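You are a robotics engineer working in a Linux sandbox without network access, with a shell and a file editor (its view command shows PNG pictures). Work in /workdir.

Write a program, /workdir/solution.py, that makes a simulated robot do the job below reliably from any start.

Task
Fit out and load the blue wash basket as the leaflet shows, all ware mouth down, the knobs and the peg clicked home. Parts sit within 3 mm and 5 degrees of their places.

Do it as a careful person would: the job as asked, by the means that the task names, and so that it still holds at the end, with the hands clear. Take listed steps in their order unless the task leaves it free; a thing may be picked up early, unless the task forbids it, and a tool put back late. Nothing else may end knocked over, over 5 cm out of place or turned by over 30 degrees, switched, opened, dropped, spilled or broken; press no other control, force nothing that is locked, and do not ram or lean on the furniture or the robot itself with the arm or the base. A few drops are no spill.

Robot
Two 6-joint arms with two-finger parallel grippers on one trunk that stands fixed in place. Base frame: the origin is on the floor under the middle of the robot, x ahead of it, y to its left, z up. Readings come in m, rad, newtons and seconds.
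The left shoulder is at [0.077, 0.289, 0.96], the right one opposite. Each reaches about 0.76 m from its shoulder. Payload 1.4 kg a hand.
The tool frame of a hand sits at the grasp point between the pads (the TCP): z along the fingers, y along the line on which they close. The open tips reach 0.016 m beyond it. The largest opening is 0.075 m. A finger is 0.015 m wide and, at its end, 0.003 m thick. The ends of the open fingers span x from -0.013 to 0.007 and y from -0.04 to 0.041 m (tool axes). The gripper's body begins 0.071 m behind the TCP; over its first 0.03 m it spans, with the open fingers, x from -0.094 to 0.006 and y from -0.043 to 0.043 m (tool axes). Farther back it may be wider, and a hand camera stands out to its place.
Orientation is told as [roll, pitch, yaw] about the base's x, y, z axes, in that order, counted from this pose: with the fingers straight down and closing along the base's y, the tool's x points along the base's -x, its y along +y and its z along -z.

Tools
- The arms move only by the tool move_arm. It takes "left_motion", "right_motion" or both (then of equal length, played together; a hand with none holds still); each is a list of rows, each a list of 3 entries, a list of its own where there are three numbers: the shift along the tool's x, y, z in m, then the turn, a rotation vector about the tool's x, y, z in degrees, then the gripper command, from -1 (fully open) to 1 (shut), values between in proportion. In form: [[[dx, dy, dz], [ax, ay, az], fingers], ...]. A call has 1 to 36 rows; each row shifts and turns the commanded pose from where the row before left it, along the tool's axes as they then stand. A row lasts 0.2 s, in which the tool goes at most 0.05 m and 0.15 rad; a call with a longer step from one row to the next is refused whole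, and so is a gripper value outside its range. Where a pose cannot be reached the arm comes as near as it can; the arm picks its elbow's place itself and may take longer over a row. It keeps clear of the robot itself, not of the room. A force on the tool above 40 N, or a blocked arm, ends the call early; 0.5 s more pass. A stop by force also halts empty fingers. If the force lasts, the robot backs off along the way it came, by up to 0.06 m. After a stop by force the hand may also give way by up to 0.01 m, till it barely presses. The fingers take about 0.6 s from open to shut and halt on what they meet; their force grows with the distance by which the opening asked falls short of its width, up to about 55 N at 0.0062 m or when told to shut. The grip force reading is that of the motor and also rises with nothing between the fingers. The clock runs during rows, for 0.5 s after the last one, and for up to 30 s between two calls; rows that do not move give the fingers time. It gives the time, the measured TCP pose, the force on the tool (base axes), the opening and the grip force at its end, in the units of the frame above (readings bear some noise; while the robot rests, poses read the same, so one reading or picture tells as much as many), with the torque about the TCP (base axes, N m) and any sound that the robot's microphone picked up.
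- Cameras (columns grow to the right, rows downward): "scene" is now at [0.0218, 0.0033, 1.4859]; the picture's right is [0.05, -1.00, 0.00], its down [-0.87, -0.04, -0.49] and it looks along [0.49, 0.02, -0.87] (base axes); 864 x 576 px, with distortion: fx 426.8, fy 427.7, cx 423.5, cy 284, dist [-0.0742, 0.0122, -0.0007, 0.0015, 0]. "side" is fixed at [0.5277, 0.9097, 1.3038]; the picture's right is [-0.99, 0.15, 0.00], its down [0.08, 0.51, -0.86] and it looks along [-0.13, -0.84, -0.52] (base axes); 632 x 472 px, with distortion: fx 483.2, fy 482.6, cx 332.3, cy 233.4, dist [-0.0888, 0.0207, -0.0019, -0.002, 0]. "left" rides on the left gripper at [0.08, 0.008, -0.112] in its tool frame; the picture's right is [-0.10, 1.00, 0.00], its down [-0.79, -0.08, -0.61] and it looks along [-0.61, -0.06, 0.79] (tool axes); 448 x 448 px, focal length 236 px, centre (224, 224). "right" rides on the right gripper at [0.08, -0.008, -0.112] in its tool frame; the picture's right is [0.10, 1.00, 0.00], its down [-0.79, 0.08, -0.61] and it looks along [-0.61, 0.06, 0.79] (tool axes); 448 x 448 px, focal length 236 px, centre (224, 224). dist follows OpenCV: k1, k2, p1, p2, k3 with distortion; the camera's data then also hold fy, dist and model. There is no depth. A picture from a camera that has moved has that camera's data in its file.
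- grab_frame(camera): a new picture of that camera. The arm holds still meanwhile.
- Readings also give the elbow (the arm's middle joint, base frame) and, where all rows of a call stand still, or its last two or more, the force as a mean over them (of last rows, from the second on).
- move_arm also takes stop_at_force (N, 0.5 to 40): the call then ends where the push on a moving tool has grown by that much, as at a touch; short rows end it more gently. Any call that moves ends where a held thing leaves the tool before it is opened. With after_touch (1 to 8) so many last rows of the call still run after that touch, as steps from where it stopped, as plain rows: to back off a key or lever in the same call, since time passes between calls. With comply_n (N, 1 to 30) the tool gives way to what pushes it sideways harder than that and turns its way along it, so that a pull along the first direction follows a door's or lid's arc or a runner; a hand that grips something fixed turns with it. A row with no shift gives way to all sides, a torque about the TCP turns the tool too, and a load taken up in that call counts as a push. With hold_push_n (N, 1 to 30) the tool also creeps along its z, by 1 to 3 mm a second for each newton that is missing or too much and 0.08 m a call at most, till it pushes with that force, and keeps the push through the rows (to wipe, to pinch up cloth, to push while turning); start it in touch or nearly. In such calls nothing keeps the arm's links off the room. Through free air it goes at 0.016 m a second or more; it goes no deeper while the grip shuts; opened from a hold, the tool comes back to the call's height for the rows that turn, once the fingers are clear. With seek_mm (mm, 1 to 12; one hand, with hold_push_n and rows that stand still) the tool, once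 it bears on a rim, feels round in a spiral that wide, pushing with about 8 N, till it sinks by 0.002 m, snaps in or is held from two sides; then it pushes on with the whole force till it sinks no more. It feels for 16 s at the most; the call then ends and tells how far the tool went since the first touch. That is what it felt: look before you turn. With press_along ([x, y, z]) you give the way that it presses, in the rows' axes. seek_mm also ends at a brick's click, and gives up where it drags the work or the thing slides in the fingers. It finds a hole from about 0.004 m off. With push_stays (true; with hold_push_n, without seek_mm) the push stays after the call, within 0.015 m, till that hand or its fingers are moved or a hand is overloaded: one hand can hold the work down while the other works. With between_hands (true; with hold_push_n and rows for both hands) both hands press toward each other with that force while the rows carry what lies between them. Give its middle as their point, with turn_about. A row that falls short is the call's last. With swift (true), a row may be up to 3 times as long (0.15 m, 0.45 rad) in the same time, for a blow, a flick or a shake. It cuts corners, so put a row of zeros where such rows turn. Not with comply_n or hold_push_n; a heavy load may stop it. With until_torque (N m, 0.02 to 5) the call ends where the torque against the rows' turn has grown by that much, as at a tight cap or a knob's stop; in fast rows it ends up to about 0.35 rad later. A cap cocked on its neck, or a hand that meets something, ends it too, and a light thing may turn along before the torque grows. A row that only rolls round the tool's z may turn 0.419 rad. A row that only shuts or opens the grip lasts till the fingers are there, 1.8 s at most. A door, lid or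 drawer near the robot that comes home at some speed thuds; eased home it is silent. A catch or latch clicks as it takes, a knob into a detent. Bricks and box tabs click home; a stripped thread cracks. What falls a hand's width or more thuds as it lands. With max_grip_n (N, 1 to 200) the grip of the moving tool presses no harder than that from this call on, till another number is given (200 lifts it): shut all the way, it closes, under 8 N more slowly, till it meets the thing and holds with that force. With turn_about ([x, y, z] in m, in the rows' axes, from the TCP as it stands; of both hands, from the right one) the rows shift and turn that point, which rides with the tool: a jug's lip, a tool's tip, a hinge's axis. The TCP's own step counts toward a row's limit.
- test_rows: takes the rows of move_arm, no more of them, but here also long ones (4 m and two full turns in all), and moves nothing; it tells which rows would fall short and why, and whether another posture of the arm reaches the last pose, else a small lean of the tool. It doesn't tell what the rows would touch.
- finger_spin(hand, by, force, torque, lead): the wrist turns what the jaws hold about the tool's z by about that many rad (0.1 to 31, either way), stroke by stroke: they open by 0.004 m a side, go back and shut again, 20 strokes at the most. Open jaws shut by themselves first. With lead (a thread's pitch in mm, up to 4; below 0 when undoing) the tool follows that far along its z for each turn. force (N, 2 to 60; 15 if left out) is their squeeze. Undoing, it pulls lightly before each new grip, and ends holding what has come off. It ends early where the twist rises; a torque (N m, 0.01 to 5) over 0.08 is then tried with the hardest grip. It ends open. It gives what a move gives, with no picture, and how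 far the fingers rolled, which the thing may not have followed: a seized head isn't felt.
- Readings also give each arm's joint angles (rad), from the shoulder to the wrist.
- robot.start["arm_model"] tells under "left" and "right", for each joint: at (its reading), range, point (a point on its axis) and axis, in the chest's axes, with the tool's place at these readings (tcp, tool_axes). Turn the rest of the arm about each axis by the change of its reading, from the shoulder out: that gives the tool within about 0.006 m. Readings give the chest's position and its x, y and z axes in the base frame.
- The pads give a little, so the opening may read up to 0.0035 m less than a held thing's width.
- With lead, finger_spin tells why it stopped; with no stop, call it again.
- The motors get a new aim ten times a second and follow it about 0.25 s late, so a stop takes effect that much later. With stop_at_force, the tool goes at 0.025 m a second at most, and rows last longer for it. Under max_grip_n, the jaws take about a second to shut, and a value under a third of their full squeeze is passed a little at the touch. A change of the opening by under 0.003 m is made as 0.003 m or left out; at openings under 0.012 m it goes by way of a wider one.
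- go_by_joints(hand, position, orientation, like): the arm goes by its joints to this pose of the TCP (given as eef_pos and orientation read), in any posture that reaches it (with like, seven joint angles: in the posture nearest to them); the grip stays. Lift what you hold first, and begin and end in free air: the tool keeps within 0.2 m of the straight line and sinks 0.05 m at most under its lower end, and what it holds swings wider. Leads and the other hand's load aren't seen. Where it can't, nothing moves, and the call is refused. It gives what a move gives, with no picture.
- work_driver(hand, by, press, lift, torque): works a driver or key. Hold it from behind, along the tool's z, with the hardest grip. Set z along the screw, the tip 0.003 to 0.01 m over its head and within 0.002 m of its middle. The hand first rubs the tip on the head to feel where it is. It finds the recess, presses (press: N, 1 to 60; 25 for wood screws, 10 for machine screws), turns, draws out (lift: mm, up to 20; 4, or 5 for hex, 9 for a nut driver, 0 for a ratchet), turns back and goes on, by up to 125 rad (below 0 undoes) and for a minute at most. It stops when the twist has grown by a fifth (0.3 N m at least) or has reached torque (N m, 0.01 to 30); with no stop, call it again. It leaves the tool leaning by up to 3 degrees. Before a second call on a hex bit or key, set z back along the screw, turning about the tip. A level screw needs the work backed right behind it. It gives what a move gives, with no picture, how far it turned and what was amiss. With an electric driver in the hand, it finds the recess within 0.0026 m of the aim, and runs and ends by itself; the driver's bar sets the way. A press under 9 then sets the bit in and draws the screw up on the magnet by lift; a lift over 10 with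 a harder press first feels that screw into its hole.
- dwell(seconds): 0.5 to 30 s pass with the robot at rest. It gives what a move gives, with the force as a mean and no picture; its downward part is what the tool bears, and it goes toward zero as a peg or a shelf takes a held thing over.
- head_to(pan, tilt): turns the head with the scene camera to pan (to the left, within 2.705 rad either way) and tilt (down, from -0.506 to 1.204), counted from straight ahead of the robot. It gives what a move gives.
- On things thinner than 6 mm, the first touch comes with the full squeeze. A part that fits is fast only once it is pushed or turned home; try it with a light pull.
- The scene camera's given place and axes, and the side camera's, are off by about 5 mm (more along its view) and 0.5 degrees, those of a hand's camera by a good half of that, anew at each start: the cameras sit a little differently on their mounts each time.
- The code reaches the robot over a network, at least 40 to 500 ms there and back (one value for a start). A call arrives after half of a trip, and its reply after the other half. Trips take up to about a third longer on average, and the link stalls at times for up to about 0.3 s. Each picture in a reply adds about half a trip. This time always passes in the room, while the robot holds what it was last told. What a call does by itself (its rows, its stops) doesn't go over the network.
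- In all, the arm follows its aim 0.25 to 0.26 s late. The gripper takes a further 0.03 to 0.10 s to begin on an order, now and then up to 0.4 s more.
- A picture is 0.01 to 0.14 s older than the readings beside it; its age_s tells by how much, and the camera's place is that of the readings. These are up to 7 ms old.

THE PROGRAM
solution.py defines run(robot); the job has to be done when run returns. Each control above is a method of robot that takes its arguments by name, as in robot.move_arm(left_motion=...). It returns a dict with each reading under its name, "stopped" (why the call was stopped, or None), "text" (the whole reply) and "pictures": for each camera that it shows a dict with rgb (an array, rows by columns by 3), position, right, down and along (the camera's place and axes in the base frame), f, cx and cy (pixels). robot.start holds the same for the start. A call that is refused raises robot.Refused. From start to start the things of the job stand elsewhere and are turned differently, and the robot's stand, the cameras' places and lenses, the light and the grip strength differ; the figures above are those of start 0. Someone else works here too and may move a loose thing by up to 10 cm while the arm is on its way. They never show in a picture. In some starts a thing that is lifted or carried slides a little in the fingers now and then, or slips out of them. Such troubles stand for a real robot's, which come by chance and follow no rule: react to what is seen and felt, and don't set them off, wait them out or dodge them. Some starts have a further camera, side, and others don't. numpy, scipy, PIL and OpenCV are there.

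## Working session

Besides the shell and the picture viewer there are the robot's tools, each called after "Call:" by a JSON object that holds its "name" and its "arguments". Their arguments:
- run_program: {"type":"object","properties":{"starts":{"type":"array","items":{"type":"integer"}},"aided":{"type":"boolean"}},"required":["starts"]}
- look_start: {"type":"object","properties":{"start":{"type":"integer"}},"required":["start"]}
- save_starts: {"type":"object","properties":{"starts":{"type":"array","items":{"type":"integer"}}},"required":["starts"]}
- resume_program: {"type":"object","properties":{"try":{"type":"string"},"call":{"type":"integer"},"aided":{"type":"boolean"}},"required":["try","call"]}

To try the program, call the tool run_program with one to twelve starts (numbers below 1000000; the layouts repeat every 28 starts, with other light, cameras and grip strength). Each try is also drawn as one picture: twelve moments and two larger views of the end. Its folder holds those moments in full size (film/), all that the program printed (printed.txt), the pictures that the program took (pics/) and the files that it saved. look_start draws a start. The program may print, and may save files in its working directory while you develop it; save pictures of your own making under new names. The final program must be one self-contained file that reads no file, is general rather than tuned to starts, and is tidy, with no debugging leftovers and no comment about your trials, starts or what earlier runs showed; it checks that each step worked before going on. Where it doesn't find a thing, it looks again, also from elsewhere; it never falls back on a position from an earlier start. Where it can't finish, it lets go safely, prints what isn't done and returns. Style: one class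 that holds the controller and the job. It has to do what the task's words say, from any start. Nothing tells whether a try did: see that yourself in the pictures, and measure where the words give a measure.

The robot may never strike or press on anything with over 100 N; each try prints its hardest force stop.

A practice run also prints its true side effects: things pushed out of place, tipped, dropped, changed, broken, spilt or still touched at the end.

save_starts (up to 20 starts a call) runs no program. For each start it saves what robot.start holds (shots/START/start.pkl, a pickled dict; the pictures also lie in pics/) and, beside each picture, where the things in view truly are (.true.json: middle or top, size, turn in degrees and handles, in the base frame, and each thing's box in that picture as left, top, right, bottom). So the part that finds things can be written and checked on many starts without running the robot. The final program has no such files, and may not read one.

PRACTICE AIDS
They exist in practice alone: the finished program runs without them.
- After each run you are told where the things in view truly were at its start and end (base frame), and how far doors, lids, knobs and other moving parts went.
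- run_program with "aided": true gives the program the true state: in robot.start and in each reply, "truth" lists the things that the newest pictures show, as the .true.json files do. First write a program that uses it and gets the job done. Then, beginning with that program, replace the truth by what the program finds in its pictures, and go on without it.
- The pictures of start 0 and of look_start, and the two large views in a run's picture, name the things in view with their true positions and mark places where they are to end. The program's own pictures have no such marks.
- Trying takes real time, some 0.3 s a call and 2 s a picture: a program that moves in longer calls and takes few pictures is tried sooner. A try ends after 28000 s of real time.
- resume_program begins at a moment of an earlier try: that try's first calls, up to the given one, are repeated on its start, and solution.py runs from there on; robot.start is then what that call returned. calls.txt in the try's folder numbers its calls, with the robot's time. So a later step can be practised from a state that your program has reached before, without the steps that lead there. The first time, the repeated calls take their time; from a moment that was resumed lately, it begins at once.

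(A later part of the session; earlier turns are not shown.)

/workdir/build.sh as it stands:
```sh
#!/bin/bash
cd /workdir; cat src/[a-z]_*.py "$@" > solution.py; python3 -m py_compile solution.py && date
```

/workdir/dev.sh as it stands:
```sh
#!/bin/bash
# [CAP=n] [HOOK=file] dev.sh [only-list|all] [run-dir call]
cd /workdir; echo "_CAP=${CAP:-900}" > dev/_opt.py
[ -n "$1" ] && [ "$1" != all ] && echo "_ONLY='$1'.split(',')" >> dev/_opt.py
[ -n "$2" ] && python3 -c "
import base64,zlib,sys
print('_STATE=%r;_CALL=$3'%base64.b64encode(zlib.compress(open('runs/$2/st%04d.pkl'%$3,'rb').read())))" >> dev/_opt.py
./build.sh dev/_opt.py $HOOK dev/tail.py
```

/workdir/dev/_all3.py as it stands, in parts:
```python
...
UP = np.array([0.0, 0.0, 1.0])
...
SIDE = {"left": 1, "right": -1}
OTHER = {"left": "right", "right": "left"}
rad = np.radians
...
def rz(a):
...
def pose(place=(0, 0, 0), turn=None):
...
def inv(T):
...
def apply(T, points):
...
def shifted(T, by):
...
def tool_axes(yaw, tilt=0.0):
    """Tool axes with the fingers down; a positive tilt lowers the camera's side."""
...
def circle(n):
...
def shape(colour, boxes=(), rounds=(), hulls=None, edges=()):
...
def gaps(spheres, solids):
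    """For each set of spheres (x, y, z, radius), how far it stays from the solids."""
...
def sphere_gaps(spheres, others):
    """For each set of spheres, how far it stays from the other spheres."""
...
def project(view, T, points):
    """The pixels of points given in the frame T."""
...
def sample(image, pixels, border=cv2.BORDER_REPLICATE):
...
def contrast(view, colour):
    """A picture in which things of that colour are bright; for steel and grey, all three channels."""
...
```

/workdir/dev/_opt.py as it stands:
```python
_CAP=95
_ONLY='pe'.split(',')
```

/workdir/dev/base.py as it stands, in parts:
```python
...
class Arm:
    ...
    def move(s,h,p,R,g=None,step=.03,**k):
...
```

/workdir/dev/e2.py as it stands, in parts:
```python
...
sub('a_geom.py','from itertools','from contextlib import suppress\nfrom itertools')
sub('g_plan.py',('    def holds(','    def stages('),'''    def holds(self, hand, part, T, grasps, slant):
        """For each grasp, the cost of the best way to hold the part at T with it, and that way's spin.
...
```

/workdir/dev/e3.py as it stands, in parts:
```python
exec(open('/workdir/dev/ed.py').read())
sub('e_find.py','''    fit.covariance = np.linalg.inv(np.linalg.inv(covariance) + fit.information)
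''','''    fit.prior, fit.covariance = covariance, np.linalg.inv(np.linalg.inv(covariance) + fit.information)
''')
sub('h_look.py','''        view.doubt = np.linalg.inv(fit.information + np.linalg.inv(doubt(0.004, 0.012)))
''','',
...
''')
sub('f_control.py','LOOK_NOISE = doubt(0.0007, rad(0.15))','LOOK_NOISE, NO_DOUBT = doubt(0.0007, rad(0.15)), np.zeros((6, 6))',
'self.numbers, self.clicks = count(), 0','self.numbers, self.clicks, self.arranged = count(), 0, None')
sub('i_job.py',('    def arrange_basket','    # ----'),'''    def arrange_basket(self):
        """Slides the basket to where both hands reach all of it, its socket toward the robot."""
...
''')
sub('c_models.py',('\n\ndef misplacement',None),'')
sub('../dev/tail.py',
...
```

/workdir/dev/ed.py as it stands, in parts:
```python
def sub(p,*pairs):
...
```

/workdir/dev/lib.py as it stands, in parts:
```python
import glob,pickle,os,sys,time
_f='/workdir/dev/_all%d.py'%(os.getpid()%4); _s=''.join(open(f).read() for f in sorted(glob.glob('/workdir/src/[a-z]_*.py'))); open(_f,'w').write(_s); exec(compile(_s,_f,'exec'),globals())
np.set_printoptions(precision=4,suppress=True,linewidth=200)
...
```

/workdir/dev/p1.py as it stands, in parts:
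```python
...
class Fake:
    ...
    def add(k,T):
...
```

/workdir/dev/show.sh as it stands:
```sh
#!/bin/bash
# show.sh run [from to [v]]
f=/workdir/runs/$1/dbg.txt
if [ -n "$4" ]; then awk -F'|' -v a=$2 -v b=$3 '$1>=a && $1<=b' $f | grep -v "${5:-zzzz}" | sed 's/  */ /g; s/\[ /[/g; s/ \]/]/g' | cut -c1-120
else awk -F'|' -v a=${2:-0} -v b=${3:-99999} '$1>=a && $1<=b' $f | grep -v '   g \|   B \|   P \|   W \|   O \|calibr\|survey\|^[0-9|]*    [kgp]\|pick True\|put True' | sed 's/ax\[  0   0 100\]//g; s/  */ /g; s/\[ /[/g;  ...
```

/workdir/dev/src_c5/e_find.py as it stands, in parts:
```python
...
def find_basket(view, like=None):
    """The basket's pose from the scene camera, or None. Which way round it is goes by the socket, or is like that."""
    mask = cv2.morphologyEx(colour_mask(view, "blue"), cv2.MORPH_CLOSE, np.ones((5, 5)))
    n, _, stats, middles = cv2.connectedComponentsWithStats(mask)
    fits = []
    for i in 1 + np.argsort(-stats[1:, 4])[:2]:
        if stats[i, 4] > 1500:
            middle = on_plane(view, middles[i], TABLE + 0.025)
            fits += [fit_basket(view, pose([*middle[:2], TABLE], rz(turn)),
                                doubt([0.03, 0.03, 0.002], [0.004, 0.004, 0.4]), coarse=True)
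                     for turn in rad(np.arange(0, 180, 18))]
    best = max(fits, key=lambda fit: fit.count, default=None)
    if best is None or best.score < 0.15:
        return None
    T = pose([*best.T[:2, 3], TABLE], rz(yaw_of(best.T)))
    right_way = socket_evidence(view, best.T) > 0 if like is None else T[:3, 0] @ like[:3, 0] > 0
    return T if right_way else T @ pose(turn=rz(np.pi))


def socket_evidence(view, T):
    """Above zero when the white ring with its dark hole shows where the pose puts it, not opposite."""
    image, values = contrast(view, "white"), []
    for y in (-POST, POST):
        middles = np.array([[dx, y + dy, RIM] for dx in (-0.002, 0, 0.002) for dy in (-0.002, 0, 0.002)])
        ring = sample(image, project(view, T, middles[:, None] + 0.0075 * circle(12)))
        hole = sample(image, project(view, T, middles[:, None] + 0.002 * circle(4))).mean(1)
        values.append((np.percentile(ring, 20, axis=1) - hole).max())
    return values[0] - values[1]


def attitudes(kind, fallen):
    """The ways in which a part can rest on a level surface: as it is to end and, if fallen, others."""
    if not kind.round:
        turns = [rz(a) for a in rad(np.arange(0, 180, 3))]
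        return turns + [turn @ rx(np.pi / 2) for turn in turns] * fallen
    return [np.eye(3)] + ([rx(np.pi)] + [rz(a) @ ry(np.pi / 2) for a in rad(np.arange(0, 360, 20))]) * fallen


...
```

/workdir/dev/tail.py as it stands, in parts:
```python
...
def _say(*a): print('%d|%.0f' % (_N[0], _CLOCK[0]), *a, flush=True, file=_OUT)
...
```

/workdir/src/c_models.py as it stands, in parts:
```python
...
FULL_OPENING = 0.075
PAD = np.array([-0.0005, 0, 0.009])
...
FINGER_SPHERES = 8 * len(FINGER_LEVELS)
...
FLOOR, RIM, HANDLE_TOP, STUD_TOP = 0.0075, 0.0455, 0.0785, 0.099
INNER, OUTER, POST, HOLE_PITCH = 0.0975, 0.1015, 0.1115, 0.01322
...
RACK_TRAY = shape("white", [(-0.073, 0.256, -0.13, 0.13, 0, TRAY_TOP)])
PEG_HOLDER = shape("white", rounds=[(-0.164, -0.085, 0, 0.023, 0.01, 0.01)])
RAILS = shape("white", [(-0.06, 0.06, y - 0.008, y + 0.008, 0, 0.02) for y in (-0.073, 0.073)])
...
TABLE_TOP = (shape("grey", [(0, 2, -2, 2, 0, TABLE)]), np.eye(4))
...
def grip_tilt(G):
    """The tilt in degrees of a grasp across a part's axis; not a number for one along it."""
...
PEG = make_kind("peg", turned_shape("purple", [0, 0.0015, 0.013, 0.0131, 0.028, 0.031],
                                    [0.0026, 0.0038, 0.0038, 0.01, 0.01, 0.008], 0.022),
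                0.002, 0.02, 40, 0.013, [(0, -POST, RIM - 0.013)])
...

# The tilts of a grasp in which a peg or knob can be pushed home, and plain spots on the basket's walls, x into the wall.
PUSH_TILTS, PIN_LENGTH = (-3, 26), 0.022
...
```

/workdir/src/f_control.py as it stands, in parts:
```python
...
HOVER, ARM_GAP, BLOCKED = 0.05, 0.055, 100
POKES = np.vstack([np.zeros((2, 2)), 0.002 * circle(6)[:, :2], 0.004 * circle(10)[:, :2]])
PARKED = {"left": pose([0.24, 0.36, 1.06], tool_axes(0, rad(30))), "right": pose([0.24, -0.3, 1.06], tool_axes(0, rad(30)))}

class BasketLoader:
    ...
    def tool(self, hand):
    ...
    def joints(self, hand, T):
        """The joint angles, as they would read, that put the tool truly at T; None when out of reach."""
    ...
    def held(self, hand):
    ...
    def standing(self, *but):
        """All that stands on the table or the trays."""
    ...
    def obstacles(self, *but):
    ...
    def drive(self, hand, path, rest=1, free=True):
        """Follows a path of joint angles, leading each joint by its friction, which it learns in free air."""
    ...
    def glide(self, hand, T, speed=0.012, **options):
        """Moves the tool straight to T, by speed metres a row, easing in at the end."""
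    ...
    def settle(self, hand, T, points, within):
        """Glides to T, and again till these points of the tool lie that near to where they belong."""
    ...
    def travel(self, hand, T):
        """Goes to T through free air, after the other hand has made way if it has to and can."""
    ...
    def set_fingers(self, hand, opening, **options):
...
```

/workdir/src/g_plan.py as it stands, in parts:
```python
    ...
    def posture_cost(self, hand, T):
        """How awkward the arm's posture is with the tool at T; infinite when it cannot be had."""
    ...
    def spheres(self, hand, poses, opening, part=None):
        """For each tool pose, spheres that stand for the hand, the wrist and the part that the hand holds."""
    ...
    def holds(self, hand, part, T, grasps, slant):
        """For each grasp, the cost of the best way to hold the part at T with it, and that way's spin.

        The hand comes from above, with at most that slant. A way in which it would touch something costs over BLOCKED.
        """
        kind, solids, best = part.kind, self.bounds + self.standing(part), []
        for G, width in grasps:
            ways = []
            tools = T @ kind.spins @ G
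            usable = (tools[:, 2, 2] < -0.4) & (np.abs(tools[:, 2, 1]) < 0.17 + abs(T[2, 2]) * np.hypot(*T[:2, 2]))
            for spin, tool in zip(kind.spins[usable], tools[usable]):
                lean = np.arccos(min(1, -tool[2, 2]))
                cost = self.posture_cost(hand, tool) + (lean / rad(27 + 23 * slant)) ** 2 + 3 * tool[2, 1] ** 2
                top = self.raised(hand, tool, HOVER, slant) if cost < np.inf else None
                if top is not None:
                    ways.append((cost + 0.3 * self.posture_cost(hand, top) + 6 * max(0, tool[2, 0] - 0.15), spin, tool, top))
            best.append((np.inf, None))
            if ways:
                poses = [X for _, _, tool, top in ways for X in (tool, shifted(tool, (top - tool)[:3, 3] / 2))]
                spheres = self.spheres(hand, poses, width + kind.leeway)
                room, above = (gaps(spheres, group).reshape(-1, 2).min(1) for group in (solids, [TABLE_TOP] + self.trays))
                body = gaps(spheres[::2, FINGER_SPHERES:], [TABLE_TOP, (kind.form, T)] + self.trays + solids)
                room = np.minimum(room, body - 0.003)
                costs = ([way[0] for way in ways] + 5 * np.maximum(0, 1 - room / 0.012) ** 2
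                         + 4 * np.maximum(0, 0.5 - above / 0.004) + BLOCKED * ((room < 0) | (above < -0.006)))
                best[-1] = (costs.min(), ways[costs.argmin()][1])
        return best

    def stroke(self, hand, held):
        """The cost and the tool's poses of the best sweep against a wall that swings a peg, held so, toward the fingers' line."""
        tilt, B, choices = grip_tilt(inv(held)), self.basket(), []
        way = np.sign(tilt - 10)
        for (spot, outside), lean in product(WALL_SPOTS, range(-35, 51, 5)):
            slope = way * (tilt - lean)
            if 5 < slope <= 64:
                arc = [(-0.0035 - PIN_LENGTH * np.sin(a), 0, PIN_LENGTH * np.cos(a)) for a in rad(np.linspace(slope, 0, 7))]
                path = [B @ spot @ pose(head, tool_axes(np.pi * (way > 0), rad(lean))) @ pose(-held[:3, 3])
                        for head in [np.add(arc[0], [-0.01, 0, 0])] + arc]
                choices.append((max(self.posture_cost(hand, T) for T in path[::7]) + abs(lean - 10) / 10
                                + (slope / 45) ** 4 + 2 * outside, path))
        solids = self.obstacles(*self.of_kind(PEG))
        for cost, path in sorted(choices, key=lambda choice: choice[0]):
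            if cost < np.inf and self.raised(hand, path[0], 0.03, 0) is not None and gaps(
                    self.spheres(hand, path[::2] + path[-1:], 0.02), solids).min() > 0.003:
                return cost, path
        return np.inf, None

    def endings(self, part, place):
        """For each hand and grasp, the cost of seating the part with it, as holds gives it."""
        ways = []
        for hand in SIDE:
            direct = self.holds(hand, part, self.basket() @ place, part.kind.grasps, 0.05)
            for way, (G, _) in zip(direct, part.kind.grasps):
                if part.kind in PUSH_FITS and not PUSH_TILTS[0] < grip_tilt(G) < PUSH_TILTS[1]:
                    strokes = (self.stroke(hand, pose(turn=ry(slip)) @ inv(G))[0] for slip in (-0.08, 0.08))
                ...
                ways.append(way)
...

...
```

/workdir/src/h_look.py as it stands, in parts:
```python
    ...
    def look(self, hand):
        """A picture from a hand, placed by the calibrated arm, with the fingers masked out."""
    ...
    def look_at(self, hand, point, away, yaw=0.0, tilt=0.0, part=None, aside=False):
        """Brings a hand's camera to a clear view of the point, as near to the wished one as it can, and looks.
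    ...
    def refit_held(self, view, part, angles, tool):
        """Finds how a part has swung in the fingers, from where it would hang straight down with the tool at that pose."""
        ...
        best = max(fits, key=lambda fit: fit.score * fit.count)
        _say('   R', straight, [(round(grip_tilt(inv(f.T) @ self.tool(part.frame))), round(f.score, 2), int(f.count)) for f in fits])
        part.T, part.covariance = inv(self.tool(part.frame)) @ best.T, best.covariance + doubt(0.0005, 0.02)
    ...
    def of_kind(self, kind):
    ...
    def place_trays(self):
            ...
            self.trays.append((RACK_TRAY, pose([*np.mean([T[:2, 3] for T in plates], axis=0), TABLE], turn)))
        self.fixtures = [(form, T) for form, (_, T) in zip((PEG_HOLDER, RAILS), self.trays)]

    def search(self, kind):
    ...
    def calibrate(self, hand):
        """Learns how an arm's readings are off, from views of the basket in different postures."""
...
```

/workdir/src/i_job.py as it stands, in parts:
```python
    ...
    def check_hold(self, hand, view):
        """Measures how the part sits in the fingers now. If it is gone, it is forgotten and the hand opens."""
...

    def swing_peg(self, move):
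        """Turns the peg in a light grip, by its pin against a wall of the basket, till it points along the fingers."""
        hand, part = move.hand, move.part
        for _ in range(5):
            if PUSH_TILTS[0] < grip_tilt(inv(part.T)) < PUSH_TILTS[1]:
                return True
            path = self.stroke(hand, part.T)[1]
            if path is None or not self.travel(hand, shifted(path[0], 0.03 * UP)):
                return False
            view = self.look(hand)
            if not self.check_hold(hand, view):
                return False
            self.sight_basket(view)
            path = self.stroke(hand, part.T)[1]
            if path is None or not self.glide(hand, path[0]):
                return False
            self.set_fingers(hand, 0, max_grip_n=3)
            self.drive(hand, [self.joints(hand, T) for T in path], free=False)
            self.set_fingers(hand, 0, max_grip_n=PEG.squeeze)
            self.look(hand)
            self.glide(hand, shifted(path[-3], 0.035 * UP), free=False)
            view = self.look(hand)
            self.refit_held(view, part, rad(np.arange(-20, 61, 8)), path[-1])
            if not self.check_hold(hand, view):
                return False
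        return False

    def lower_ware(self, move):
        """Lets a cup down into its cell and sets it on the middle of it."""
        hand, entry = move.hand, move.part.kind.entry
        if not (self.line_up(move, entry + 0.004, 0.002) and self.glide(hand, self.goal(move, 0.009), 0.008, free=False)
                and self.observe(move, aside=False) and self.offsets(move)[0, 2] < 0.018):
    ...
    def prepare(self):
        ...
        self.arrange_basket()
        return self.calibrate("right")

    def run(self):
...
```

```bash
cd /workdir; cat > /tmp/e.py <<'E'
import sys; sys.path.insert(0,'/workdir/dev')
from ed import sub
sub('c_models.py',
('# The tilts of a grasp in which a peg',''),
'''# The tilts of a grasp in which a peg or knob is pushed home: from, to and best.
PUSH_TILTS, BEST_TILT = (-1, 26), 15
''',
'PEG_HOLDER = shape("white", rounds=[(-0.164, -0.085, 0, 0.023, 0.01, 0.01)])',
'HOLDER_PLACE, HOLDER_TOP = [-0.164, -0.085, 0], 0.023\nPEG_HOLDER = shape("white", rounds=[(0, 0, 0, HOLDER_TOP, 0.01, 0.01)])')
sub('e_find.py',
('def socket_evidence','def attitudes'),
'''def find_ring(view, T, reach):
    """How clearly a white ring with a dark hole shows near the origin of the frame T, and where."""
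    steps = np.arange(-reach, reach + 1e-6, 0.001)
    image, middles = contrast(view, "white"), np.array(list(product(steps, steps, [0])))
    ring = sample(image, project(view, T, middles[:, None] + np.vstack([0.006 * circle(12), 0.008 * circle(12)])))
    hole = sample(image, project(view, T, middles[:, None] + np.vstack([0.001 * circle(3), 0.003 * circle(8)])))
    values = np.percentile(ring, 20, axis=1) - hole.mean(1)
    return values.max(), apply(T, middles[values.argmax()])


''',
'''    right_way = socket_evidence(view, best.T) > 0 if like is None''',
'''    socket, opposite = (find_ring(view, best.T @ pose([0, y, RIM]), 0.002)[0] for y in (-POST, POST))
    right_way = socket > opposite if like is None''')
sub('f_control.py',
('PARKED = {','\n\n\nclass'),'PARKED = {hand: pose([0.22, 0.39 * s, 1.1], tool_axes(rad(30 * s), rad(30))) for hand, s in SIDE.items()}')
sub('g_plan.py',
('    def stroke(self','    def endings'),
'''    def stroke(self, hand, held):
        """The cost and the tool's poses of the best sweep against the holder that swings a peg, held so, into line."""
        tilt, choices = grip_tilt(inv(held)), []
        way, middle = np.sign(tilt - BEST_TILT), self.fixtures[0][1][:3, 3] + (HOLDER_TOP - 0.007) * UP
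        for lean in range(-35, 51, 10):
            slope = way * (tilt - lean)
            if 5 < slope <= 60:
                arc = [(-0.0135 - PEG.below * np.sin(a), 0, PEG.below * np.cos(a)) for a in rad(np.linspace(slope, 0, 5))]
                sweep = np.array([pose(head, tool_axes(np.pi * (way > 0), rad(lean))) @ pose(-held[:3, 3])
                                  for head in [np.add(arc[0], [-0.008, 0, 0])] + arc])
                for path in (pose(middle, rz(heading)) @ sweep for heading in rad(np.arange(0, 360, 30))):
                    choices.append((self.posture_cost(hand, path[0]) + abs(lean - BEST_TILT) / 10 + (slope / 45) ** 4, path))
        solids = self.obstacles(*self.of_kind(PEG))
        for cost, path in sorted(choices, key=lambda choice: choice[0]):
            poses = [shifted(path[0], 0.03 * UP), path[0], path[-1], path[-1] @ pose([0.02 * way, 0, 0])]
            if (cost + sum(self.posture_cost(hand, T) for T in poses) < np.inf
                    and gaps(self.spheres(hand, poses[:3], 0.02), solids).min() > 0.005):
                return cost, path
        return np.inf, None

''',
'''        kind, solids, best = part.kind, self.bounds + self.standing(part), []
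''','''        kind, solids, best = part.kind, self.bounds + self.standing(part), []
        loose = [(other.kind.form, other.T) for other in self.parts if other.frame == "table" and other is not part]
        parked = self.spheres(OTHER[hand], [PARKED[OTHER[hand]]], FULL_OPENING)[0, FINGER_SPHERES:]
''',
'''                room, above = (gaps(spheres, group).reshape(-1, 2).min(1) for group in (solids, [TABLE_TOP] + self.trays))
''','''                room, spare, above = (gaps(spheres, group).reshape(-1, 2).min(1)
                                      for group in (solids, loose, [TABLE_TOP] + self.trays))
                apart = sphere_gaps(spheres[1::2, FINGER_SPHERES:] + [0, 0, 0.04, 0], parked) - ARM_GAP
''',
'room = np.minimum(room, body - 0.003)','room = np.min([room, spare - 0.003, body - 0.003, apart], axis=0)')
sub('h_look.py',
'''        self.fixtures = [(form, T) for form, (_, T) in zip((PEG_HOLDER, RAILS), self.trays)]
''','''        self.fixtures = [(PEG_HOLDER, self.trays[0][1] @ pose(HOLDER_PLACE))] + [(RAILS, T) for _, T in self.trays[1:]]

    def locate_holder(self):
        top = shifted(self.fixtures[0][1], HOLDER_TOP * UP)
        clearness, middle = find_ring(self.look_at("right", top[:3, 3], 0.17), top, 0.014)
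        _say(' holder', clearness, (middle - top[:3, 3]) * 1e3)
        if clearness > 20:
            self.fixtures[0] = (PEG_HOLDER, pose(middle - HOLDER_TOP * UP))
''',
'round(f.score, 2)','float(round(f.score, 2))')
sub('i_job.py',
('    def swing_peg(self','    def lower_ware'),
'''    def swing_peg(self, move):
        """Turns the peg in a light grip, by its pin against the holder, till it points along the fingers."""
        hand, part = move.hand, move.part
        for _ in range(5):
            if PUSH_TILTS[0] < grip_tilt(inv(part.T)) < PUSH_TILTS[1]:
                return True
            path, lead = self.stroke(hand, part.T)[1], np.zeros(3)
            if path is None or not (self.travel(hand, shifted(path[0], 0.03 * UP))
                                    and self.settle(hand, path[0], PAD[None], 0.0015)):
                return False
            self.set_fingers(hand, 0, max_grip_n=2)
            for T in path[1:]:
                for _ in range(3):
                    q = self.joints(hand, shifted(T, lead))
                    if q is None or not self.drive(hand, [q], free=False):
                        break
                    lag = (T - self.tool(hand))[:3, 3]
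                    lead = np.clip(lead + 0.7 * lag, -0.018, 0.018)
                    _say('   S', lag * 1e3, lead * 1e3, self.reply[hand + '_wrist_force'], self.reply[hand + '_finger_force'])
                    if np.linalg.norm(lag) < 0.0025:
                        break
            self.set_fingers(hand, 0, max_grip_n=PEG.squeeze)
            self.look(hand)
            self.glide(hand, shifted(path[2], 0.035 * UP), free=False)
            view = self.look(hand)
            self.refit_held(view, part, rad(np.arange(-20, 61, 8)), path[-1])
            if not self.check_hold(hand, view):
                return False
        return False

''',
'''        return self.calibrate("right")
''','''        if not self.calibrate("right"):
            return False
        self.locate_holder()
        return True
''')
E
python3 /tmp/e.py;  export OMP_NUM_THREADS=1; grep -n "_say" dev/lib.py; python3 dev/p3.py 0 2 3 4 5 6 7 9 10 11 12 13
```

```text
0 [-0.221 -0.107] -67 r90:7 t3
0 [-0.146 -0.009] 104 r64:7 t3
2 [-0.168  0.014] 68 r90:7 t3
2 [-0.21 -0.01] -64 r64:13 t3
3 [-0.217 -0.07 ] -72 r75:10 t3
3 [-0.195 -0.072] 65 r75:8 t3
4 [-0.135 -0.023] -9 r999:12>[-0.165 -0.03 ] 90 r75:6 t27
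4 [-0.145  0.008] 78 r90:8 t3
5 [-0.149  0.027] -175 r-40:8 t3
5 [-0.164  0.059] 35 r90:11 t3
6 [-0.174 -0.052] 133 r75:7 t3
6 [-0.132 -0.103] 44 r999:12>[-0.165 -0.01 ] 90 r75:6 t17
7 [-0.167  0.039] -81 r75:7 t3
7 [-0.163 -0.033] -179 r-75:9 t3
9 [-0.142 -0.061] -143 r-52:9 t3
9 [-0.173  0.033] -90 r90:8 t3
10 [-0.134 -0.075] -62 r-90:15 t3
10 [-0.137 -0.023] -104 r64:9 t3
11 [-0.213 -0.02 ] -144 r-46:8 t3
11 [-0.212 -0.076] -178 r-75:9 t3
12 [-0.192 -0.071] -119 r-40:12 t3
12 [-0.214  0.034] -73 r75:12 t3
13 [-0.143  0.035] -68 r-75:10 t3
13 [-0.218 -0.084] 52 r75:11 t3
```

```bash
cd /workdir; CAP=125 ./dev.sh pe
```

```text
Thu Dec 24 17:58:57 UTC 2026
```

Call:
{"name": "run_program", "arguments": {"starts": [84,89,105]}}

```text
start 84: the program ran to its end; ended at 231 s after 126 calls; force stops 0; side effects: wb peg is still touched; picture: runs/019_start84/film.png
truly, at the start (base frame, m): wash basket middle [0.5, 0.052, 0.789], turned -29.0 degrees; lower divider middle [0.355, 0.38, 0.767], turned -94.0 degrees; upper divider middle [0.423, 0.375, 0.767], turned -94.0 degrees; lower divider middle [0.389, 0.378, 0.767], turned -94.0 degrees; upper divider middle [0.457, 0.373, 0.767], turned -94.0 degrees; sauce pot middle [0.518, -0.26, 0.779], turned -90.0 degrees; sauce pot middle [0.435, -0.177, 0.779], turned -90.0 degrees; sauce pot middle [0.601, -0.343, 0.779], turned -90.0 degrees; tasting cup middle [0.435, -0.343, 0.781], turned -90.0 degrees; tasting cup middle [0.601, -0.177, 0.781], turned -90.0 degrees; tasting cup middle [0.435, -0.26, 0.781], turned -90.0 degrees; milk pot middle [0.518, -0.343, 0.779], turned -90.0 degrees; milk pot middle [0.518, -0.177, 0.779], turned -90.0 degrees; milk pot middle [0.601,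 -0.26, 0.779], turned -90.0 degrees; hold-down grid middle [0.57, 0.366, 0.761], turned -94.0 degrees; lock knob middle [0.333, -0.136, 0.758], turned 167.0 degrees
truly, at the end (base frame, m): wash basket middle [0.393, 0.007, 0.789], turned -88.0 degrees; lower divider middle [0.355, 0.38, 0.767], turned -94.0 degrees; upper divider middle [0.423, 0.375, 0.767], turned -94.0 degrees; lower divider middle [0.389, 0.378, 0.767], turned -94.0 degrees; upper divider middle [0.457, 0.373, 0.767], turned -94.0 degrees; sauce pot middle [0.518, -0.26, 0.779], turned -90.0 degrees; sauce pot middle [0.435, -0.178, 0.779], turned -90.0 degrees; sauce pot middle [0.602, -0.343, 0.779], turned -90.0 degrees; tasting cup middle [0.436, -0.344, 0.781], turned -90.0 degrees; tasting cup middle [0.601, -0.177, 0.781], turned -90.0 degrees; tasting cup middle [0.436, -0.261, 0.781], turned -90.0 degrees; milk pot middle [0.519, -0.343, 0.779], turned -90.0 degrees; milk pot middle [0.518, -0.177, 0.779], turned -90.0 degrees; milk pot middle [0.601, -0.26, 0.779], turned -90.0 degrees; hold-down grid middle [0.57, 0.366, 0.761], turned -94.0 degrees; lock knob middle [0.333, -0.137, 0.758], turned 168.0 degrees
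cpu 27 calls 126

start 89: the program ran to its end; ended at 224 s after 126 calls; force stops 0; side effects: wb peg is still touched; picture: runs/019_start89/film.png
truly, at the start (base frame, m): wash basket middle [0.49, 0.147, 0.789], turned 170.0 degrees; lower divider middle [0.401, 0.452, 0.767], turned -90.0 degrees; upper divider middle [0.469, 0.452, 0.767], turned -90.0 degrees; lower divider middle [0.435, 0.452, 0.767], turned -90.0 degrees; upper divider middle [0.503, 0.452, 0.767], turned -90.0 degrees; sauce pot middle [0.568, -0.16, 0.779], turned -90.0 degrees; sauce pot middle [0.485, -0.077, 0.779], turned -90.0 degrees; sauce pot middle [0.651, -0.243, 0.779], turned -90.0 degrees; tasting cup middle [0.485, -0.243, 0.781], turned -90.0 degrees; tasting cup middle [0.651, -0.077, 0.781], turned -90.0 degrees; tasting cup middle [0.485, -0.16, 0.781], turned -90.0 degrees; milk pot middle [0.568, -0.243, 0.779], turned -90.0 degrees; milk pot middle [0.568, -0.077, 0.779], turned -90.0 degrees; milk pot middle [0.651, -0.16, 0.779], turned -90.0 degrees; hold-down grid middle [0.616, 0.452, 0.761], turned -90.0 degrees; lock knob middle [0.362, -0.114, 0.75], turned -105.0 degrees
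truly, at the end (base frame, m): wash basket middle [0.432, 0.1, 0.789], turned -91.0 degrees; lower divider middle [0.401, 0.452, 0.767], turned -90.0 degrees; upper divider middle [0.469, 0.452, 0.767], turned -90.0 degrees; lower divider middle [0.435, 0.452, 0.767], turned -90.0 degrees; upper divider middle [0.503, 0.452, 0.767], turned -90.0 degrees; sauce pot middle [0.568, -0.16, 0.779], turned -90.0 degrees; sauce pot middle [0.485, -0.077, 0.779], turned -90.0 degrees; sauce pot middle [0.651, -0.243, 0.779], turned -90.0 degrees; tasting cup middle [0.485, -0.243, 0.781], turned -90.0 degrees; tasting cup middle [0.651, -0.077, 0.781], turned -90.0 degrees; tasting cup middle [0.485, -0.16, 0.781], turned -90.0 degrees; milk pot middle [0.568, -0.243, 0.779], turned -90.0 degrees; milk pot middle [0.568, -0.077, 0.779], turned -90.0 degrees; milk pot middle [0.651, -0.16, 0.779], turned -90.0 degrees; hold-down grid middle [0.616, 0.452, 0.761], turned -90.0 degrees; lock knob middle [0.362, -0.114, 0.75], turned -105.0 degrees
cpu 24 calls 126

start 105: the program ran to its end; ended at 237 s after 126 calls; force stops 0; side effects: wb peg is still touched; picture: runs/019_start105/film.png
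truly, at the start (base frame, m): wash basket middle [0.517, 0.035, 0.789], turned 177.0 degrees; lower divider middle [0.407, 0.381, 0.767], turned -93.0 degrees; upper divider middle [0.475, 0.377, 0.767], turned -93.0 degrees; lower divider middle [0.441, 0.379, 0.767], turned -93.0 degrees; upper divider middle [0.509, 0.375, 0.767], turned -93.0 degrees; sauce pot middle [0.568, -0.26, 0.779], turned -90.0 degrees; sauce pot middle [0.485, -0.177, 0.779], turned -90.0 degrees; sauce pot middle [0.651, -0.343, 0.779], turned -90.0 degrees; tasting cup middle [0.485, -0.343, 0.781], turned -90.0 degrees; tasting cup middle [0.651, -0.177, 0.781], turned -90.0 degrees; tasting cup middle [0.485, -0.26, 0.781], turned -90.0 degrees; milk pot middle [0.568, -0.343, 0.779], turned -90.0 degrees; milk pot middle [0.568, -0.177, 0.779], turned -90.0 degrees; milk pot middle [0.651, -0.26, 0.779], turned -90.0 degrees; hold-down grid middle [0.68, 0.424, 0.761], turned -165.0 degrees; lock knob middle [0.364, -0.177, 0.754], turned -12.0 degrees
truly, at the end (base frame, m): wash basket middle [0.431, 0.002, 0.789], turned -91.0 degrees; lower divider middle [0.407, 0.381, 0.767], turned -93.0 degrees; upper divider middle [0.475, 0.377, 0.767], turned -93.0 degrees; lower divider middle [0.441, 0.379, 0.767], turned -93.0 degrees; upper divider middle [0.509, 0.375, 0.767], turned -93.0 degrees; sauce pot middle [0.568, -0.26, 0.779], turned -90.0 degrees; sauce pot middle [0.485, -0.177, 0.779], turned -90.0 degrees; sauce pot middle [0.65, -0.343, 0.779], turned -90.0 degrees; tasting cup middle [0.484, -0.343, 0.781], turned -90.0 degrees; tasting cup middle [0.651, -0.177, 0.781], turned -90.0 degrees; tasting cup middle [0.489, -0.266, 0.781], turned -89.0 degrees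; milk pot middle [0.567, -0.343, 0.779], turned -90.0 degrees; milk pot middle [0.568, -0.177, 0.779], turned -90.0 degrees; milk pot middle [0.651, -0.26, 0.779], turned -90.0 degrees; hold-down grid middle [0.68, 0.424, 0.761], turned -165.0 degrees; lock knob middle [0.364, -0.177, 0.754], turned -12.0 degrees
cpu 26 calls 126
```

```bash
cd /workdir; for s in 84 89 105; do echo == $s; dev/show.sh 019_start$s 36 126 v '   [BWRgP] ' | head -34; grep '   R' runs/019_start$s/dbg.txt | cut -c1-220 | head -2; done
```

```text
== 84
39|93 calibrate right True [-0.2 -0.3 0.9 -1.1 0.8 3.5] [-6.8 0.2 1.6] [-0.3 -4. -2.2]
41|99 holder 100.08641 [1. 2. 0.]
45|109 examine peg True [327 -299 759] ax[-69 72 3] 
45|109 PLAN peg [327 -299 759] ax[-69 72 3] right tilt -75 w20 cost 8 -> place [290 4 794] ax[0 0 100] t3
54|129 pick True open 19.8 F 33
61|140 S [-1.5 0. 0.4] [-1. 0. 0.3] [-1.2, 1.4, 0.4] 5.1
62|141 S [0.8 -2.4 -1.] [-0.5 -1.6 -0.4] [-0.2, 1.2, -1.3] 6.1
63|142 S [0.8 -1.8 -1.] [0.1 -2.9 -1.1] [-1.3, 2.2, 0.7] 6.2
64|143 S [3.3 -3.2 -0.2] [2.4 -5.2 -1.2] [-2.2, 2.6, 1.3] 5.4
65|144 S [2.9 -2.3 -1.2] [4.5 -6.8 -2.1] [-2.3, 1.8, 1.9] 6.0
66|145 S [2.3 -2. -1.8] [6.1 -8.1 -3.3] [-3.2, 2.1, 1.9] 6.1
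67|146 S [3.1 -3.1 -1.9] [8.2 -10.3 -4.6] [-2.4, 3.1, 2.6] 5.5
68|148 S [2.1 -1.3 -2.1] [9.7 -11.2 -6.1] [-2.7, 3.1, 1.6] 5.5
69|148 S [-3.5 5.2 -0.8] [7.3 -7.5 -6.6] [-1.0, 0.9, 2.7] 5.4
70|150 S [-1.2 1.5 -0.2] [6.4 -6.5 -6.8] [-0.4, -0.2, 1.4] 6.0
74|153 swung -1.4303518869250527 [-2.2 0.1 6.8]
79|168 O True [[-0.9, -0.2, 27.6]]
82|169 O True [[-0.1, -0.2, 20.7]]
86|173 O True [[0.2, 0.5, 7.8]]
97|188 O True [[0.9, -0.2, 4.9]]
108|204 O True [[2.0, 0.0, 4.0]]
116|215 O True [[0.3, 0.1, 19.6]]
121|222 O True [[1.1, 1.5, 4.4]]
126|231 CAP
74|153    R 49.6614819946019 [(-1, 0.86, 42), (-8, 0.8, 38), (-12, 0.77, 36), (-15, 0.71, 33), (-54, 0.77, 34), (-57, 0.81, 37), (-61, 0.86, 39), (-65, 0.84, 37), (-73, 0.88, 40), (-73, 0.88, 40), (-74, 0.87, 39)]
== 89
39|95 calibrate right True [-0.1 0.3 -0.1 -2.7 1.2 1.2] [-15.4 2.5 1.2] [-0.5 0.2 -0.8]
41|100 holder 116.36603 [2. -1. 0.]
45|109 examine peg True [361 -214 750] ax[-100 3 -6] 
45|109 PLAN peg [361 -214 750] ax[-100 3 -6] right tilt -75 w20 cost 11 -> place [330 104 794] ax[0 0 100] t3
54|129 pick True open 19.8 F 35
60|141 S [-1.5 -0.7 0.1] [-1.1 -0.5 0.1] [-1.4, -0.2, -1.1] 5.5
61|142 S [-0.3 -1.2 -0.1] [-1.3 -1.3 0.] [0.2, 0.3, 0.1] 5.5
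62|143 S [1.8 -2.5 -0.4] [-0. -3.1 -0.3] [-1.4, 1.6, -0.4] 5.9
63|144 S [-0.2 2.1 -1.7] [-0.2 -1.6 -1.5] [-0.7, 0.4, -0.3] 5.8
64|146 S [-0.5 1.5 -0.6] [-0.5 -0.6 -1.9] [-1.1, 0.5, 1.2] 5.4
65|146 S [-0.7 -0.7 0.5] [-1. -1.1 -1.6] [-1.0, 0.2, 0.1] 4.7
66|148 S [-1.2 1.8 1.] [-1.8 0.2 -0.9] [-1.9, 0.6, 0.5] 4.6
70|151 swung -1.7409534882972526 [-3.6 -0.2 6.5]
74|161 S [-1.3 -1.5 0.6] [-0.9 -1. 0.4] [-0.5, 0.2, 0.3] 5.7
75|162 S [0.1 1.1 -0.1] [-0.9 -0.3 0.4] [0.8, 0.4, -0.9] 5.7
76|163 S [0.9 1. -0.5] [-0.3 0.4 -0.] [-1.0, -0.3, 0.8] 5.5
77|164 S [-0.3 -0.2 0.] [-0.5 0.3 0.] [-0.3, -1.2, -0.2] 5.6
78|165 S [-0.1 -0.1 -0.] [-0.5 0.2 -0.] [-1.3, -0.8, 0.2] 5.6
82|168 swung -1.3796318080399617 [-3.1 -0.3 5.7]
86|176 S [-0.2 -1. -1.] [-0.2 -0.7 -0.7] [-2.2, 0.8, 0.2] 5.6
87|177 S [0.2 0.1 0.6] [0. -0.6 -0.3] [-0.9, 0.5, 0.0] 5.8
88|178 S [-1. -0.1 -0.3] [-0.7 -0.7 -0.5] [-0.7, -0.2, 0.7] 5.7
89|179 S [0.8 -0.1 0.8] [-0.2 -0.8 0.1] [-1.6, 0.1, 0.1] 5.3
90|180 S [-0.6 -0.6 0.4] [-0.6 -1.2 0.4] [-1.1, -0.6, -0.2] 5.6
94|183 swung -1.3450978108748444 [-2.9 -0.4 5.4]
98|190 S [1. -0.2 0.] [0.7 -0.1 0.] [-0.3, 0.5, -0.3] 5.6
99|191 S [-0.3 0.4 -0.6] [0.5 0.1 -0.4] [-0.3, -0.4, -0.7] 6.1
100|192 S [0.4 -0.1 -0.2] [0.7 0.1 -0.6] [-1.1, 0.3, 1.0] 5.3
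101|193 S [0.7 0.3 1.1] [1.2 0.3 0.2] [-0.7, 0.0, 0.4] 6.4
102|194 S [-2.8 -0.5 -0.3] [-0.8 -0.1 -0.] [-0.7, -1.1, -0.1] 5.1
103|196 S [-2.5 -0.9 0.1] [-2.5 -0.7 0.] [0.9, 0.7, -0.8] 5.3
104|197 S [1.2 -0.1 -0.6] [-1.7 -0.8 -0.4] [0.6, -0.4, 0.4] 5.5
108|200 swung -1.3007945226711206 [-2.7 -0.4 5.2]
112|207 S [1.5 -0.3 0.9] [1. -0.2 0.6] [-1.1, -0.4, 0.1] 5.2
70|151    R 49.52444710982185 [(-2, 0.92, 47), (-7, 0.85, 40), (-11, 0.85, 39), (-15, 0.79, 37), (-54, 0.77, 36), (-57, 0.83, 39), (-61, 0.86, 39), (-65, 0.88, 40), (-78, 0.94, 43), (-79, 0.94, 44), (-79, 0.94, 44)]
82|168    R 16.626639393142405 [(31, 0.6, 28), (29, 0.58, 28), (0, 0.95, 44), (-1, 0.97, 48), (-1, 0.98, 49), (-4, 0.98, 43), (-9, 0.97, 45), (-12, 0.95, 43), (-16, 0.93, 46), (-36, 0.53, 27), (-55, 0.95, 45)]
== 105
39|98 calibrate right True [-0.1 -0.1 0.7 4.8 1.3 -1.1] [25.5 -2. -1.2] [2.4 1.8 -4.9]
41|104 holder 94.010185 [1. -2. 0.]
45|114 examine peg True [418 -322 758] ax[87 49 -1] 
45|114 PLAN peg [418 -322 758] ax[87 49 -1] right tilt 90 w20 cost 11 -> place [337 1 794] ax[0 0 100] t3
53|132 pick True open 20.0 F 33
60|145 S [-0.8 -0.8 0.2] [-0.6 -0.6 0.1] [0.1, 0.6, -1.3] 5.9
61|147 S [-3.3 0.4 -2.7] [-2.9 -0.3 -1.7] [2.0, 0.6, -0.3] 6.1
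62|148 S [-2.7 0.4 -2.2] [-4.7 -0. -3.3] [1.7, 0.0, 0.1] 6.3
63|149 S [-2.5 0.9 -1.4] [-6.4 0.6 -4.3] [2.8, -0.1, 1.0] 6.2
64|151 S [-3.2 0.4 -2.9] [-8.7 0.9 -6.3] [1.7, 0.1, 0.0] 4.1
65|152 S [-2.7 0.8 -2.4] [-10.5 1.4 -8.] [2.0, -0.6, 1.5] 5.2
66|153 S [-2.5 0.9 -1.3] [-12.3 2. -8.9] [1.7, -0.5, 2.1] 4.6
67|154 S [-2.4 0.5 -2.9] [-13.9 2.4 -10.9] [2.6, 0.2, -0.1] 4.4
68|155 S [-0.7 0.7 -0.4] [-14.4 2.8 -11.2] [1.5, -0.5, 2.1] 4.3
69|156 S [1.4 0.1 0.4] [-13.4 2.9 -10.9] [1.2, 0.0, -0.8] 4.2
73|160 swung 38.603131013481665 [-1.6 -0.1 11.1]
77|170 S [-0.5 -1. 1.1] [-0.4 -0.7 0.7] [0.9, 0.3, -0.7] 6.1
78|171 S [-2.4 0.8 -1.7] [-2. -0.1 -0.4] [2.3, 0.4, 0.5] 6.6
79|172 S [-2. 0.6 -0.8] [-3.4 0.3 -1.] [1.6, 0.6, -0.3] 6.2
80|173 S [-3.5 0.5 -1.] [-5.9 0.7 -1.7] [2.7, 0.3, -0.7] 5.4
81|174 S [-3.2 0.7 -1.1] [-8.1 1.2 -2.4] [2.3, -0.2, -0.9] 6.7
82|176 S [-3. 0.7 -0.9] [-10.2 1.6 -3.] [2.2, -0.4, 0.3] 6.3
83|177 S [-4.5 0.8 -0.9] [-13.3 2.2 -3.7] [3.2, -1.1, -0.8] 6.0
84|178 S [-2.5 0.7 -1.6] [-15. 2.6 -4.8] [2.7, -0.6, 0.6] 5.5
85|180 S [-1.9 1.1 -0.1] [-16.4 3.4 -4.9] [1.8, -1.0, 1.0] 5.6
86|181 S [-0.9 0.5 -0.] [-17. 3.8 -4.9] [2.3, -1.4, -0.1] 5.8
90|184 swung 19.02290036872012 [-1.9 -0. 11.2]
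95|200 O True [[2.8, 0.6, 26.6]]
98|202 O True [[-0.5, 2.0, 17.8]]
103|208 O True [[2.8, 2.5, 13.0]]
111|218 O True [[0.7, 2.7, 11.8]]
117|225 O True [[2.3, 1.5, 12.8]]
122|230 O True [[-0.9, -0.8, 17.9]]
126|236 CAP
73|160    R -45.644543923378095 [(37, 0.72, 37), (39, 0.73, 38), (40, 0.7, 37), (40, 0.7, 37), (55, 0.54, 25), (71, 0.52, 29), (75, 0.53, 29), (87, 0.66, 35), (89, 0.66, 37), (92, 0.66, 36), (94, 0.63, 35)]
90|184    R -23.863311014834196 [(-2, 0.67, 30), (4, 0.59, 29), (19, 0.82, 42), (19, 0.81, 42), (20, 0.8, 42), (20, 0.79, 41), (35, 0.6, 30), (47, 0.38, 20), (55, 0.33, 18), (69, 0.33, 18), (80, 0.48, 25)]
```

```bash
cd /workdir; dev/show.sh 019_start84 74 108 v '   [WR] '; dev/show.sh 019_start105 90 112 v '   [WR] ';  python3 dev/pv.py 019_start84 4 1.6 56:149,170,150,150 72:149,170,150,150 74:149,170,150,150 85:149,170,150,150 019_start89/56:149,170,150,150 68:149,170,150,150 70:149,170,150,150 80:149,170,150,150
```

```text
74|153 swung -1.4303518869250527 [-2.2 0.1 6.8]
74|153 P r peg right True 0.87 n45 s0.2 [-0. 0. 0.5][0.6 0.1 -0.1]
76|160 P r peg right True 0.79 n40 s0.1 [-0.1 -0.1 0.3][0.2 0.1 0.1]
76|160 B r True 0.65 0.50 n349 [0.3 0.2 -1.1][-0.1 -0.1 0.]
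79|168 P l peg right False 0.00 n0 s9.0 [0. 0. 0.][0. 0. 0.]
79|168 O True [[-0.9, -0.2, 27.6]]
80|169 g True [-0.2 0.5 0.6][0.1 -0.1 0.1] z81.2 [0.4 -0.6 0.5]
81|169 P r peg right True 0.90 n44 s0.2 [-0.2 -0.1 0.3][0.1 0.2 -0.]
81|169 B r True 0.63 0.47 n313 [0.4 -0.5 -0.2][0. 0. -0.2]
82|169 P l peg right False 0.00 n0 s9.0 [0. 0. 0.][0. 0. 0.]
82|169 O True [[-0.1, -0.2, 20.7]]
83|171 g True [0.3 0.1 0.5][0.1 0.2 -0.1] z77.8 [-0.1 0. 0.6]
84|173 g True [0.6 0.6 4.5][0.2 0.1 -0.1] z67.8 [0.9 -0.3 5.1]
85|173 P r peg right True 0.90 n38 s0.2 [-0.2 -0.1 0.2][0.1 -0. -0.1]
85|173 B r True 0.64 0.49 n284 [-0.1 -0. 0.2][0. -0. -0.]
86|173 P l peg right False 0.00 n0 s9.0 [0. 0. 0.][0. 0. 0.]
86|173 O True [[0.2, 0.5, 7.8]]
87|176 g push 22 True [-0.3 -0.2 5.4][-0.2 -0. 0.1] z65.4 [-1.3 -0.2 26.1]
88|178 g push 29 True [-4.9 -3.2 -2.3][-1. 1.2 -0.3] z57.7 [-2.5 1.2 29.6]
89|180 g push 36 True [-7.1 -4.4 -6.3][-1.3 1.8 -0.4] z53.7 [-3.6 -0.5 34.4]
90|182 g push 3 True [3.7 3.7 8.4][1.3 -0.6 -0.1] z62.0 [-0.5 0.2 2.1]
91|183 g True [-0.3 -1. -0.6][-0.2 0.2 -0.1] z81.4 [-0.3 -0.8 -0.6]
92|184 g True [1.2 0.9 0.7][0.4 -0.3 -0.] z77.7 [-0.7 0.1 0.3]
93|186 g True [0. -0.8 -2.1][-0.4 0.1 -0.2] z74.9 [-0.9 -0.8 0.9]
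94|187 g True [0. -0.3 -1.6][-0.1 0.1 0.1] z75.4 [0.6 1.3 -0.9]
95|188 g True [-0.2 0.1 0.6][-0.2 0.2 -0.1] z63.6 [0.8 -0.3 0.5]
96|188 P r peg right True 0.81 n31 s0.1 [1.1 0.2 1.7][-0.1 0.3 0.]
96|188 B r True 0.63 0.52 n264 [0.1 -0.2 -0.3][-0.1 -0.1 0.1]
97|188 P l peg right False 0.00 n0 s9.0 [0. 0. 0.][0. 0. 0.]
97|188 O True [[0.9, -0.2, 4.9]]
98|191 g push 22 True [-0.2 -1. 1.3][-0.5 0.1 0.] z59.6 [-0.5 -2.1 23.3]
99|193 g push 29 True [-1.5 -2.6 -1.6][-0.9 0.4 -0.] z56.6 [-1.3 1.2 30.]
100|195 g push 36 True [-2.8 -4. -4.4][-1.3 0.7 -0.] z53.8 [-1.6 -0.4 36.]
101|197 g push 3 True [1.9 4.2 7.5][1.1 -0.3 -0.] z61.4 [-1. 1. 0.4]
102|198 g True [1. 1.6 -0.7][-0.2 0.2 -0.1] z79.6 [-0.9 1. -0.9]
103|200 g True [1.6 2.9 4.5][0.3 -0.5 -0.] z79.7 [1. 1.2 -0.5]
104|201 g True [0.6 1.2 1.4][0. -0.2 -0.1] z76.6 [0.2 0.8 0.9]
105|202 g True [0.3 0.5 0.9][-0.1 -0.1 -0.1] z76.2 [0.5 0.4 0.5]
106|204 g True [0.3 0.4 1.1][-0.1 0. -0.1] z62.3 [-0.3 -0.2 3.3]
107|204 P r peg right True 0.82 n30 s0.1 [-0.2 -0. 0.3][0. 0.2 0.]
107|204 B r True 0.62 0.51 n263 [-0.5 0.3 -0.2][-0. -0. 0.1]
108|204 P l peg right False 0.00 n0 s9.0 [0. 0. 0.][0. 0. 0.]
108|204 O True [[2.0, 0.0, 4.0]]
90|184 swung 19.02290036872012 [-1.9 -0. 11.2]
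90|184 P r peg right True 0.82 n42 s-0.1 [0.1 -0. -0.1][0.2 0.1 0.]
92|192 P r peg right True 0.58 n48 s-0.1 [0. 0.5 0.3][-0.4 -0.6 -0.]
92|192 B r True 0.50 0.42 n378 [3.1 -0.7 -0.][-0.2 -0.1 0.1]
95|200 P l peg right True 0.67 n31 s0.2 [-0.2 0.7 -0.9][-0.3 -0.1 -0.]
95|200 O True [[2.8, 0.6, 26.6]]
96|202 g True [0.3 1.4 -1.3][0. -0.1 -0.] z83.7 [0.2 -0.1 0.6]
97|202 P r peg right True 0.64 n35 s-0.1 [0.1 0.1 0.1][0.6 -0.4 -0.]
97|202 B r True 0.50 0.40 n355 [-0.9 0.1 -0.1][-0.1 0. 0.1]
98|202 P l peg right True 0.68 n32 s-0.1 [-0. 0.5 -0.6][-0.2 -0.1 -0.]
98|202 O True [[-0.5, 2.0, 17.8]]
99|204 g True [-0.4 -0.8 -1.8][-0.3 -0. 0.] z80.6 [-0.7 -1.5 0.2]
100|206 g True [0.1 -0.3 -0.4][-0.1 0.1 0.1] z81.9 [0.1 -0.5 -0.1]
101|208 g True [2.6 2.7 9.5][0.6 -0.2 -0.] z77.9 [0.2 -0.2 7.7]
102|208 P r peg right True 0.68 n33 s-0.0 [-0.2 0.1 0.2][-0.3 -0.2 -0.]
102|208 B r True 0.49 0.40 n348 [0.7 -0.3 0.9][0.1 -0.1 -0.1]
103|208 P l peg right True 0.66 n30 s-0.1 [-0. 0.3 -0.3][-0.3 0. -0.]
103|208 O True [[2.8, 2.5, 13.0]]
104|210 g True [-0.4 -0.9 0.1][-0.2 0.1 -0.1] z87.5 [0. 0.4 -0.6]
105|212 g True [1.4 1.4 2.2][0.5 -0.3 -0.] z84.6 [-0.2 -0.4 0.4]
106|213 g True [0.1 -0.7 -1.4][-0.3 -0.1 -0.] z81.0 [-0.3 -0.2 -0.1]
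107|214 g True [-0.6 -1. -0.3][-0.3 0.1 0.1] z82.1 [0.3 0.3 -1.]
108|216 g True [0.2 -0.1 0.5][-0.1 -0. 0.1] z82.9 [1.1 0.4 -0.6]
109|218 g True [1.6 3.2 9.2][0.6 -0.2 0.] z77.6 [-0.6 -1.1 7.6]
110|218 P r peg right True 0.59 n31 s0.1 [-0.1 0. 0.1][-0.2 -0. -0.]
110|218 B r True 0.50 0.40 n352 [0.3 -1. -0.1][-0.1 0. -0.1]
111|218 P l peg right True 0.70 n28 s0.1 [-0.1 0.1 -0.2][-0.2 0.1 -0.]
111|218 O True [[0.7, 2.7, 11.8]]
112|220 g True [0.2 0.4 -4.8][-0.1 0.4 0.3] z82.6 [1. 1.2 -0.6]
```

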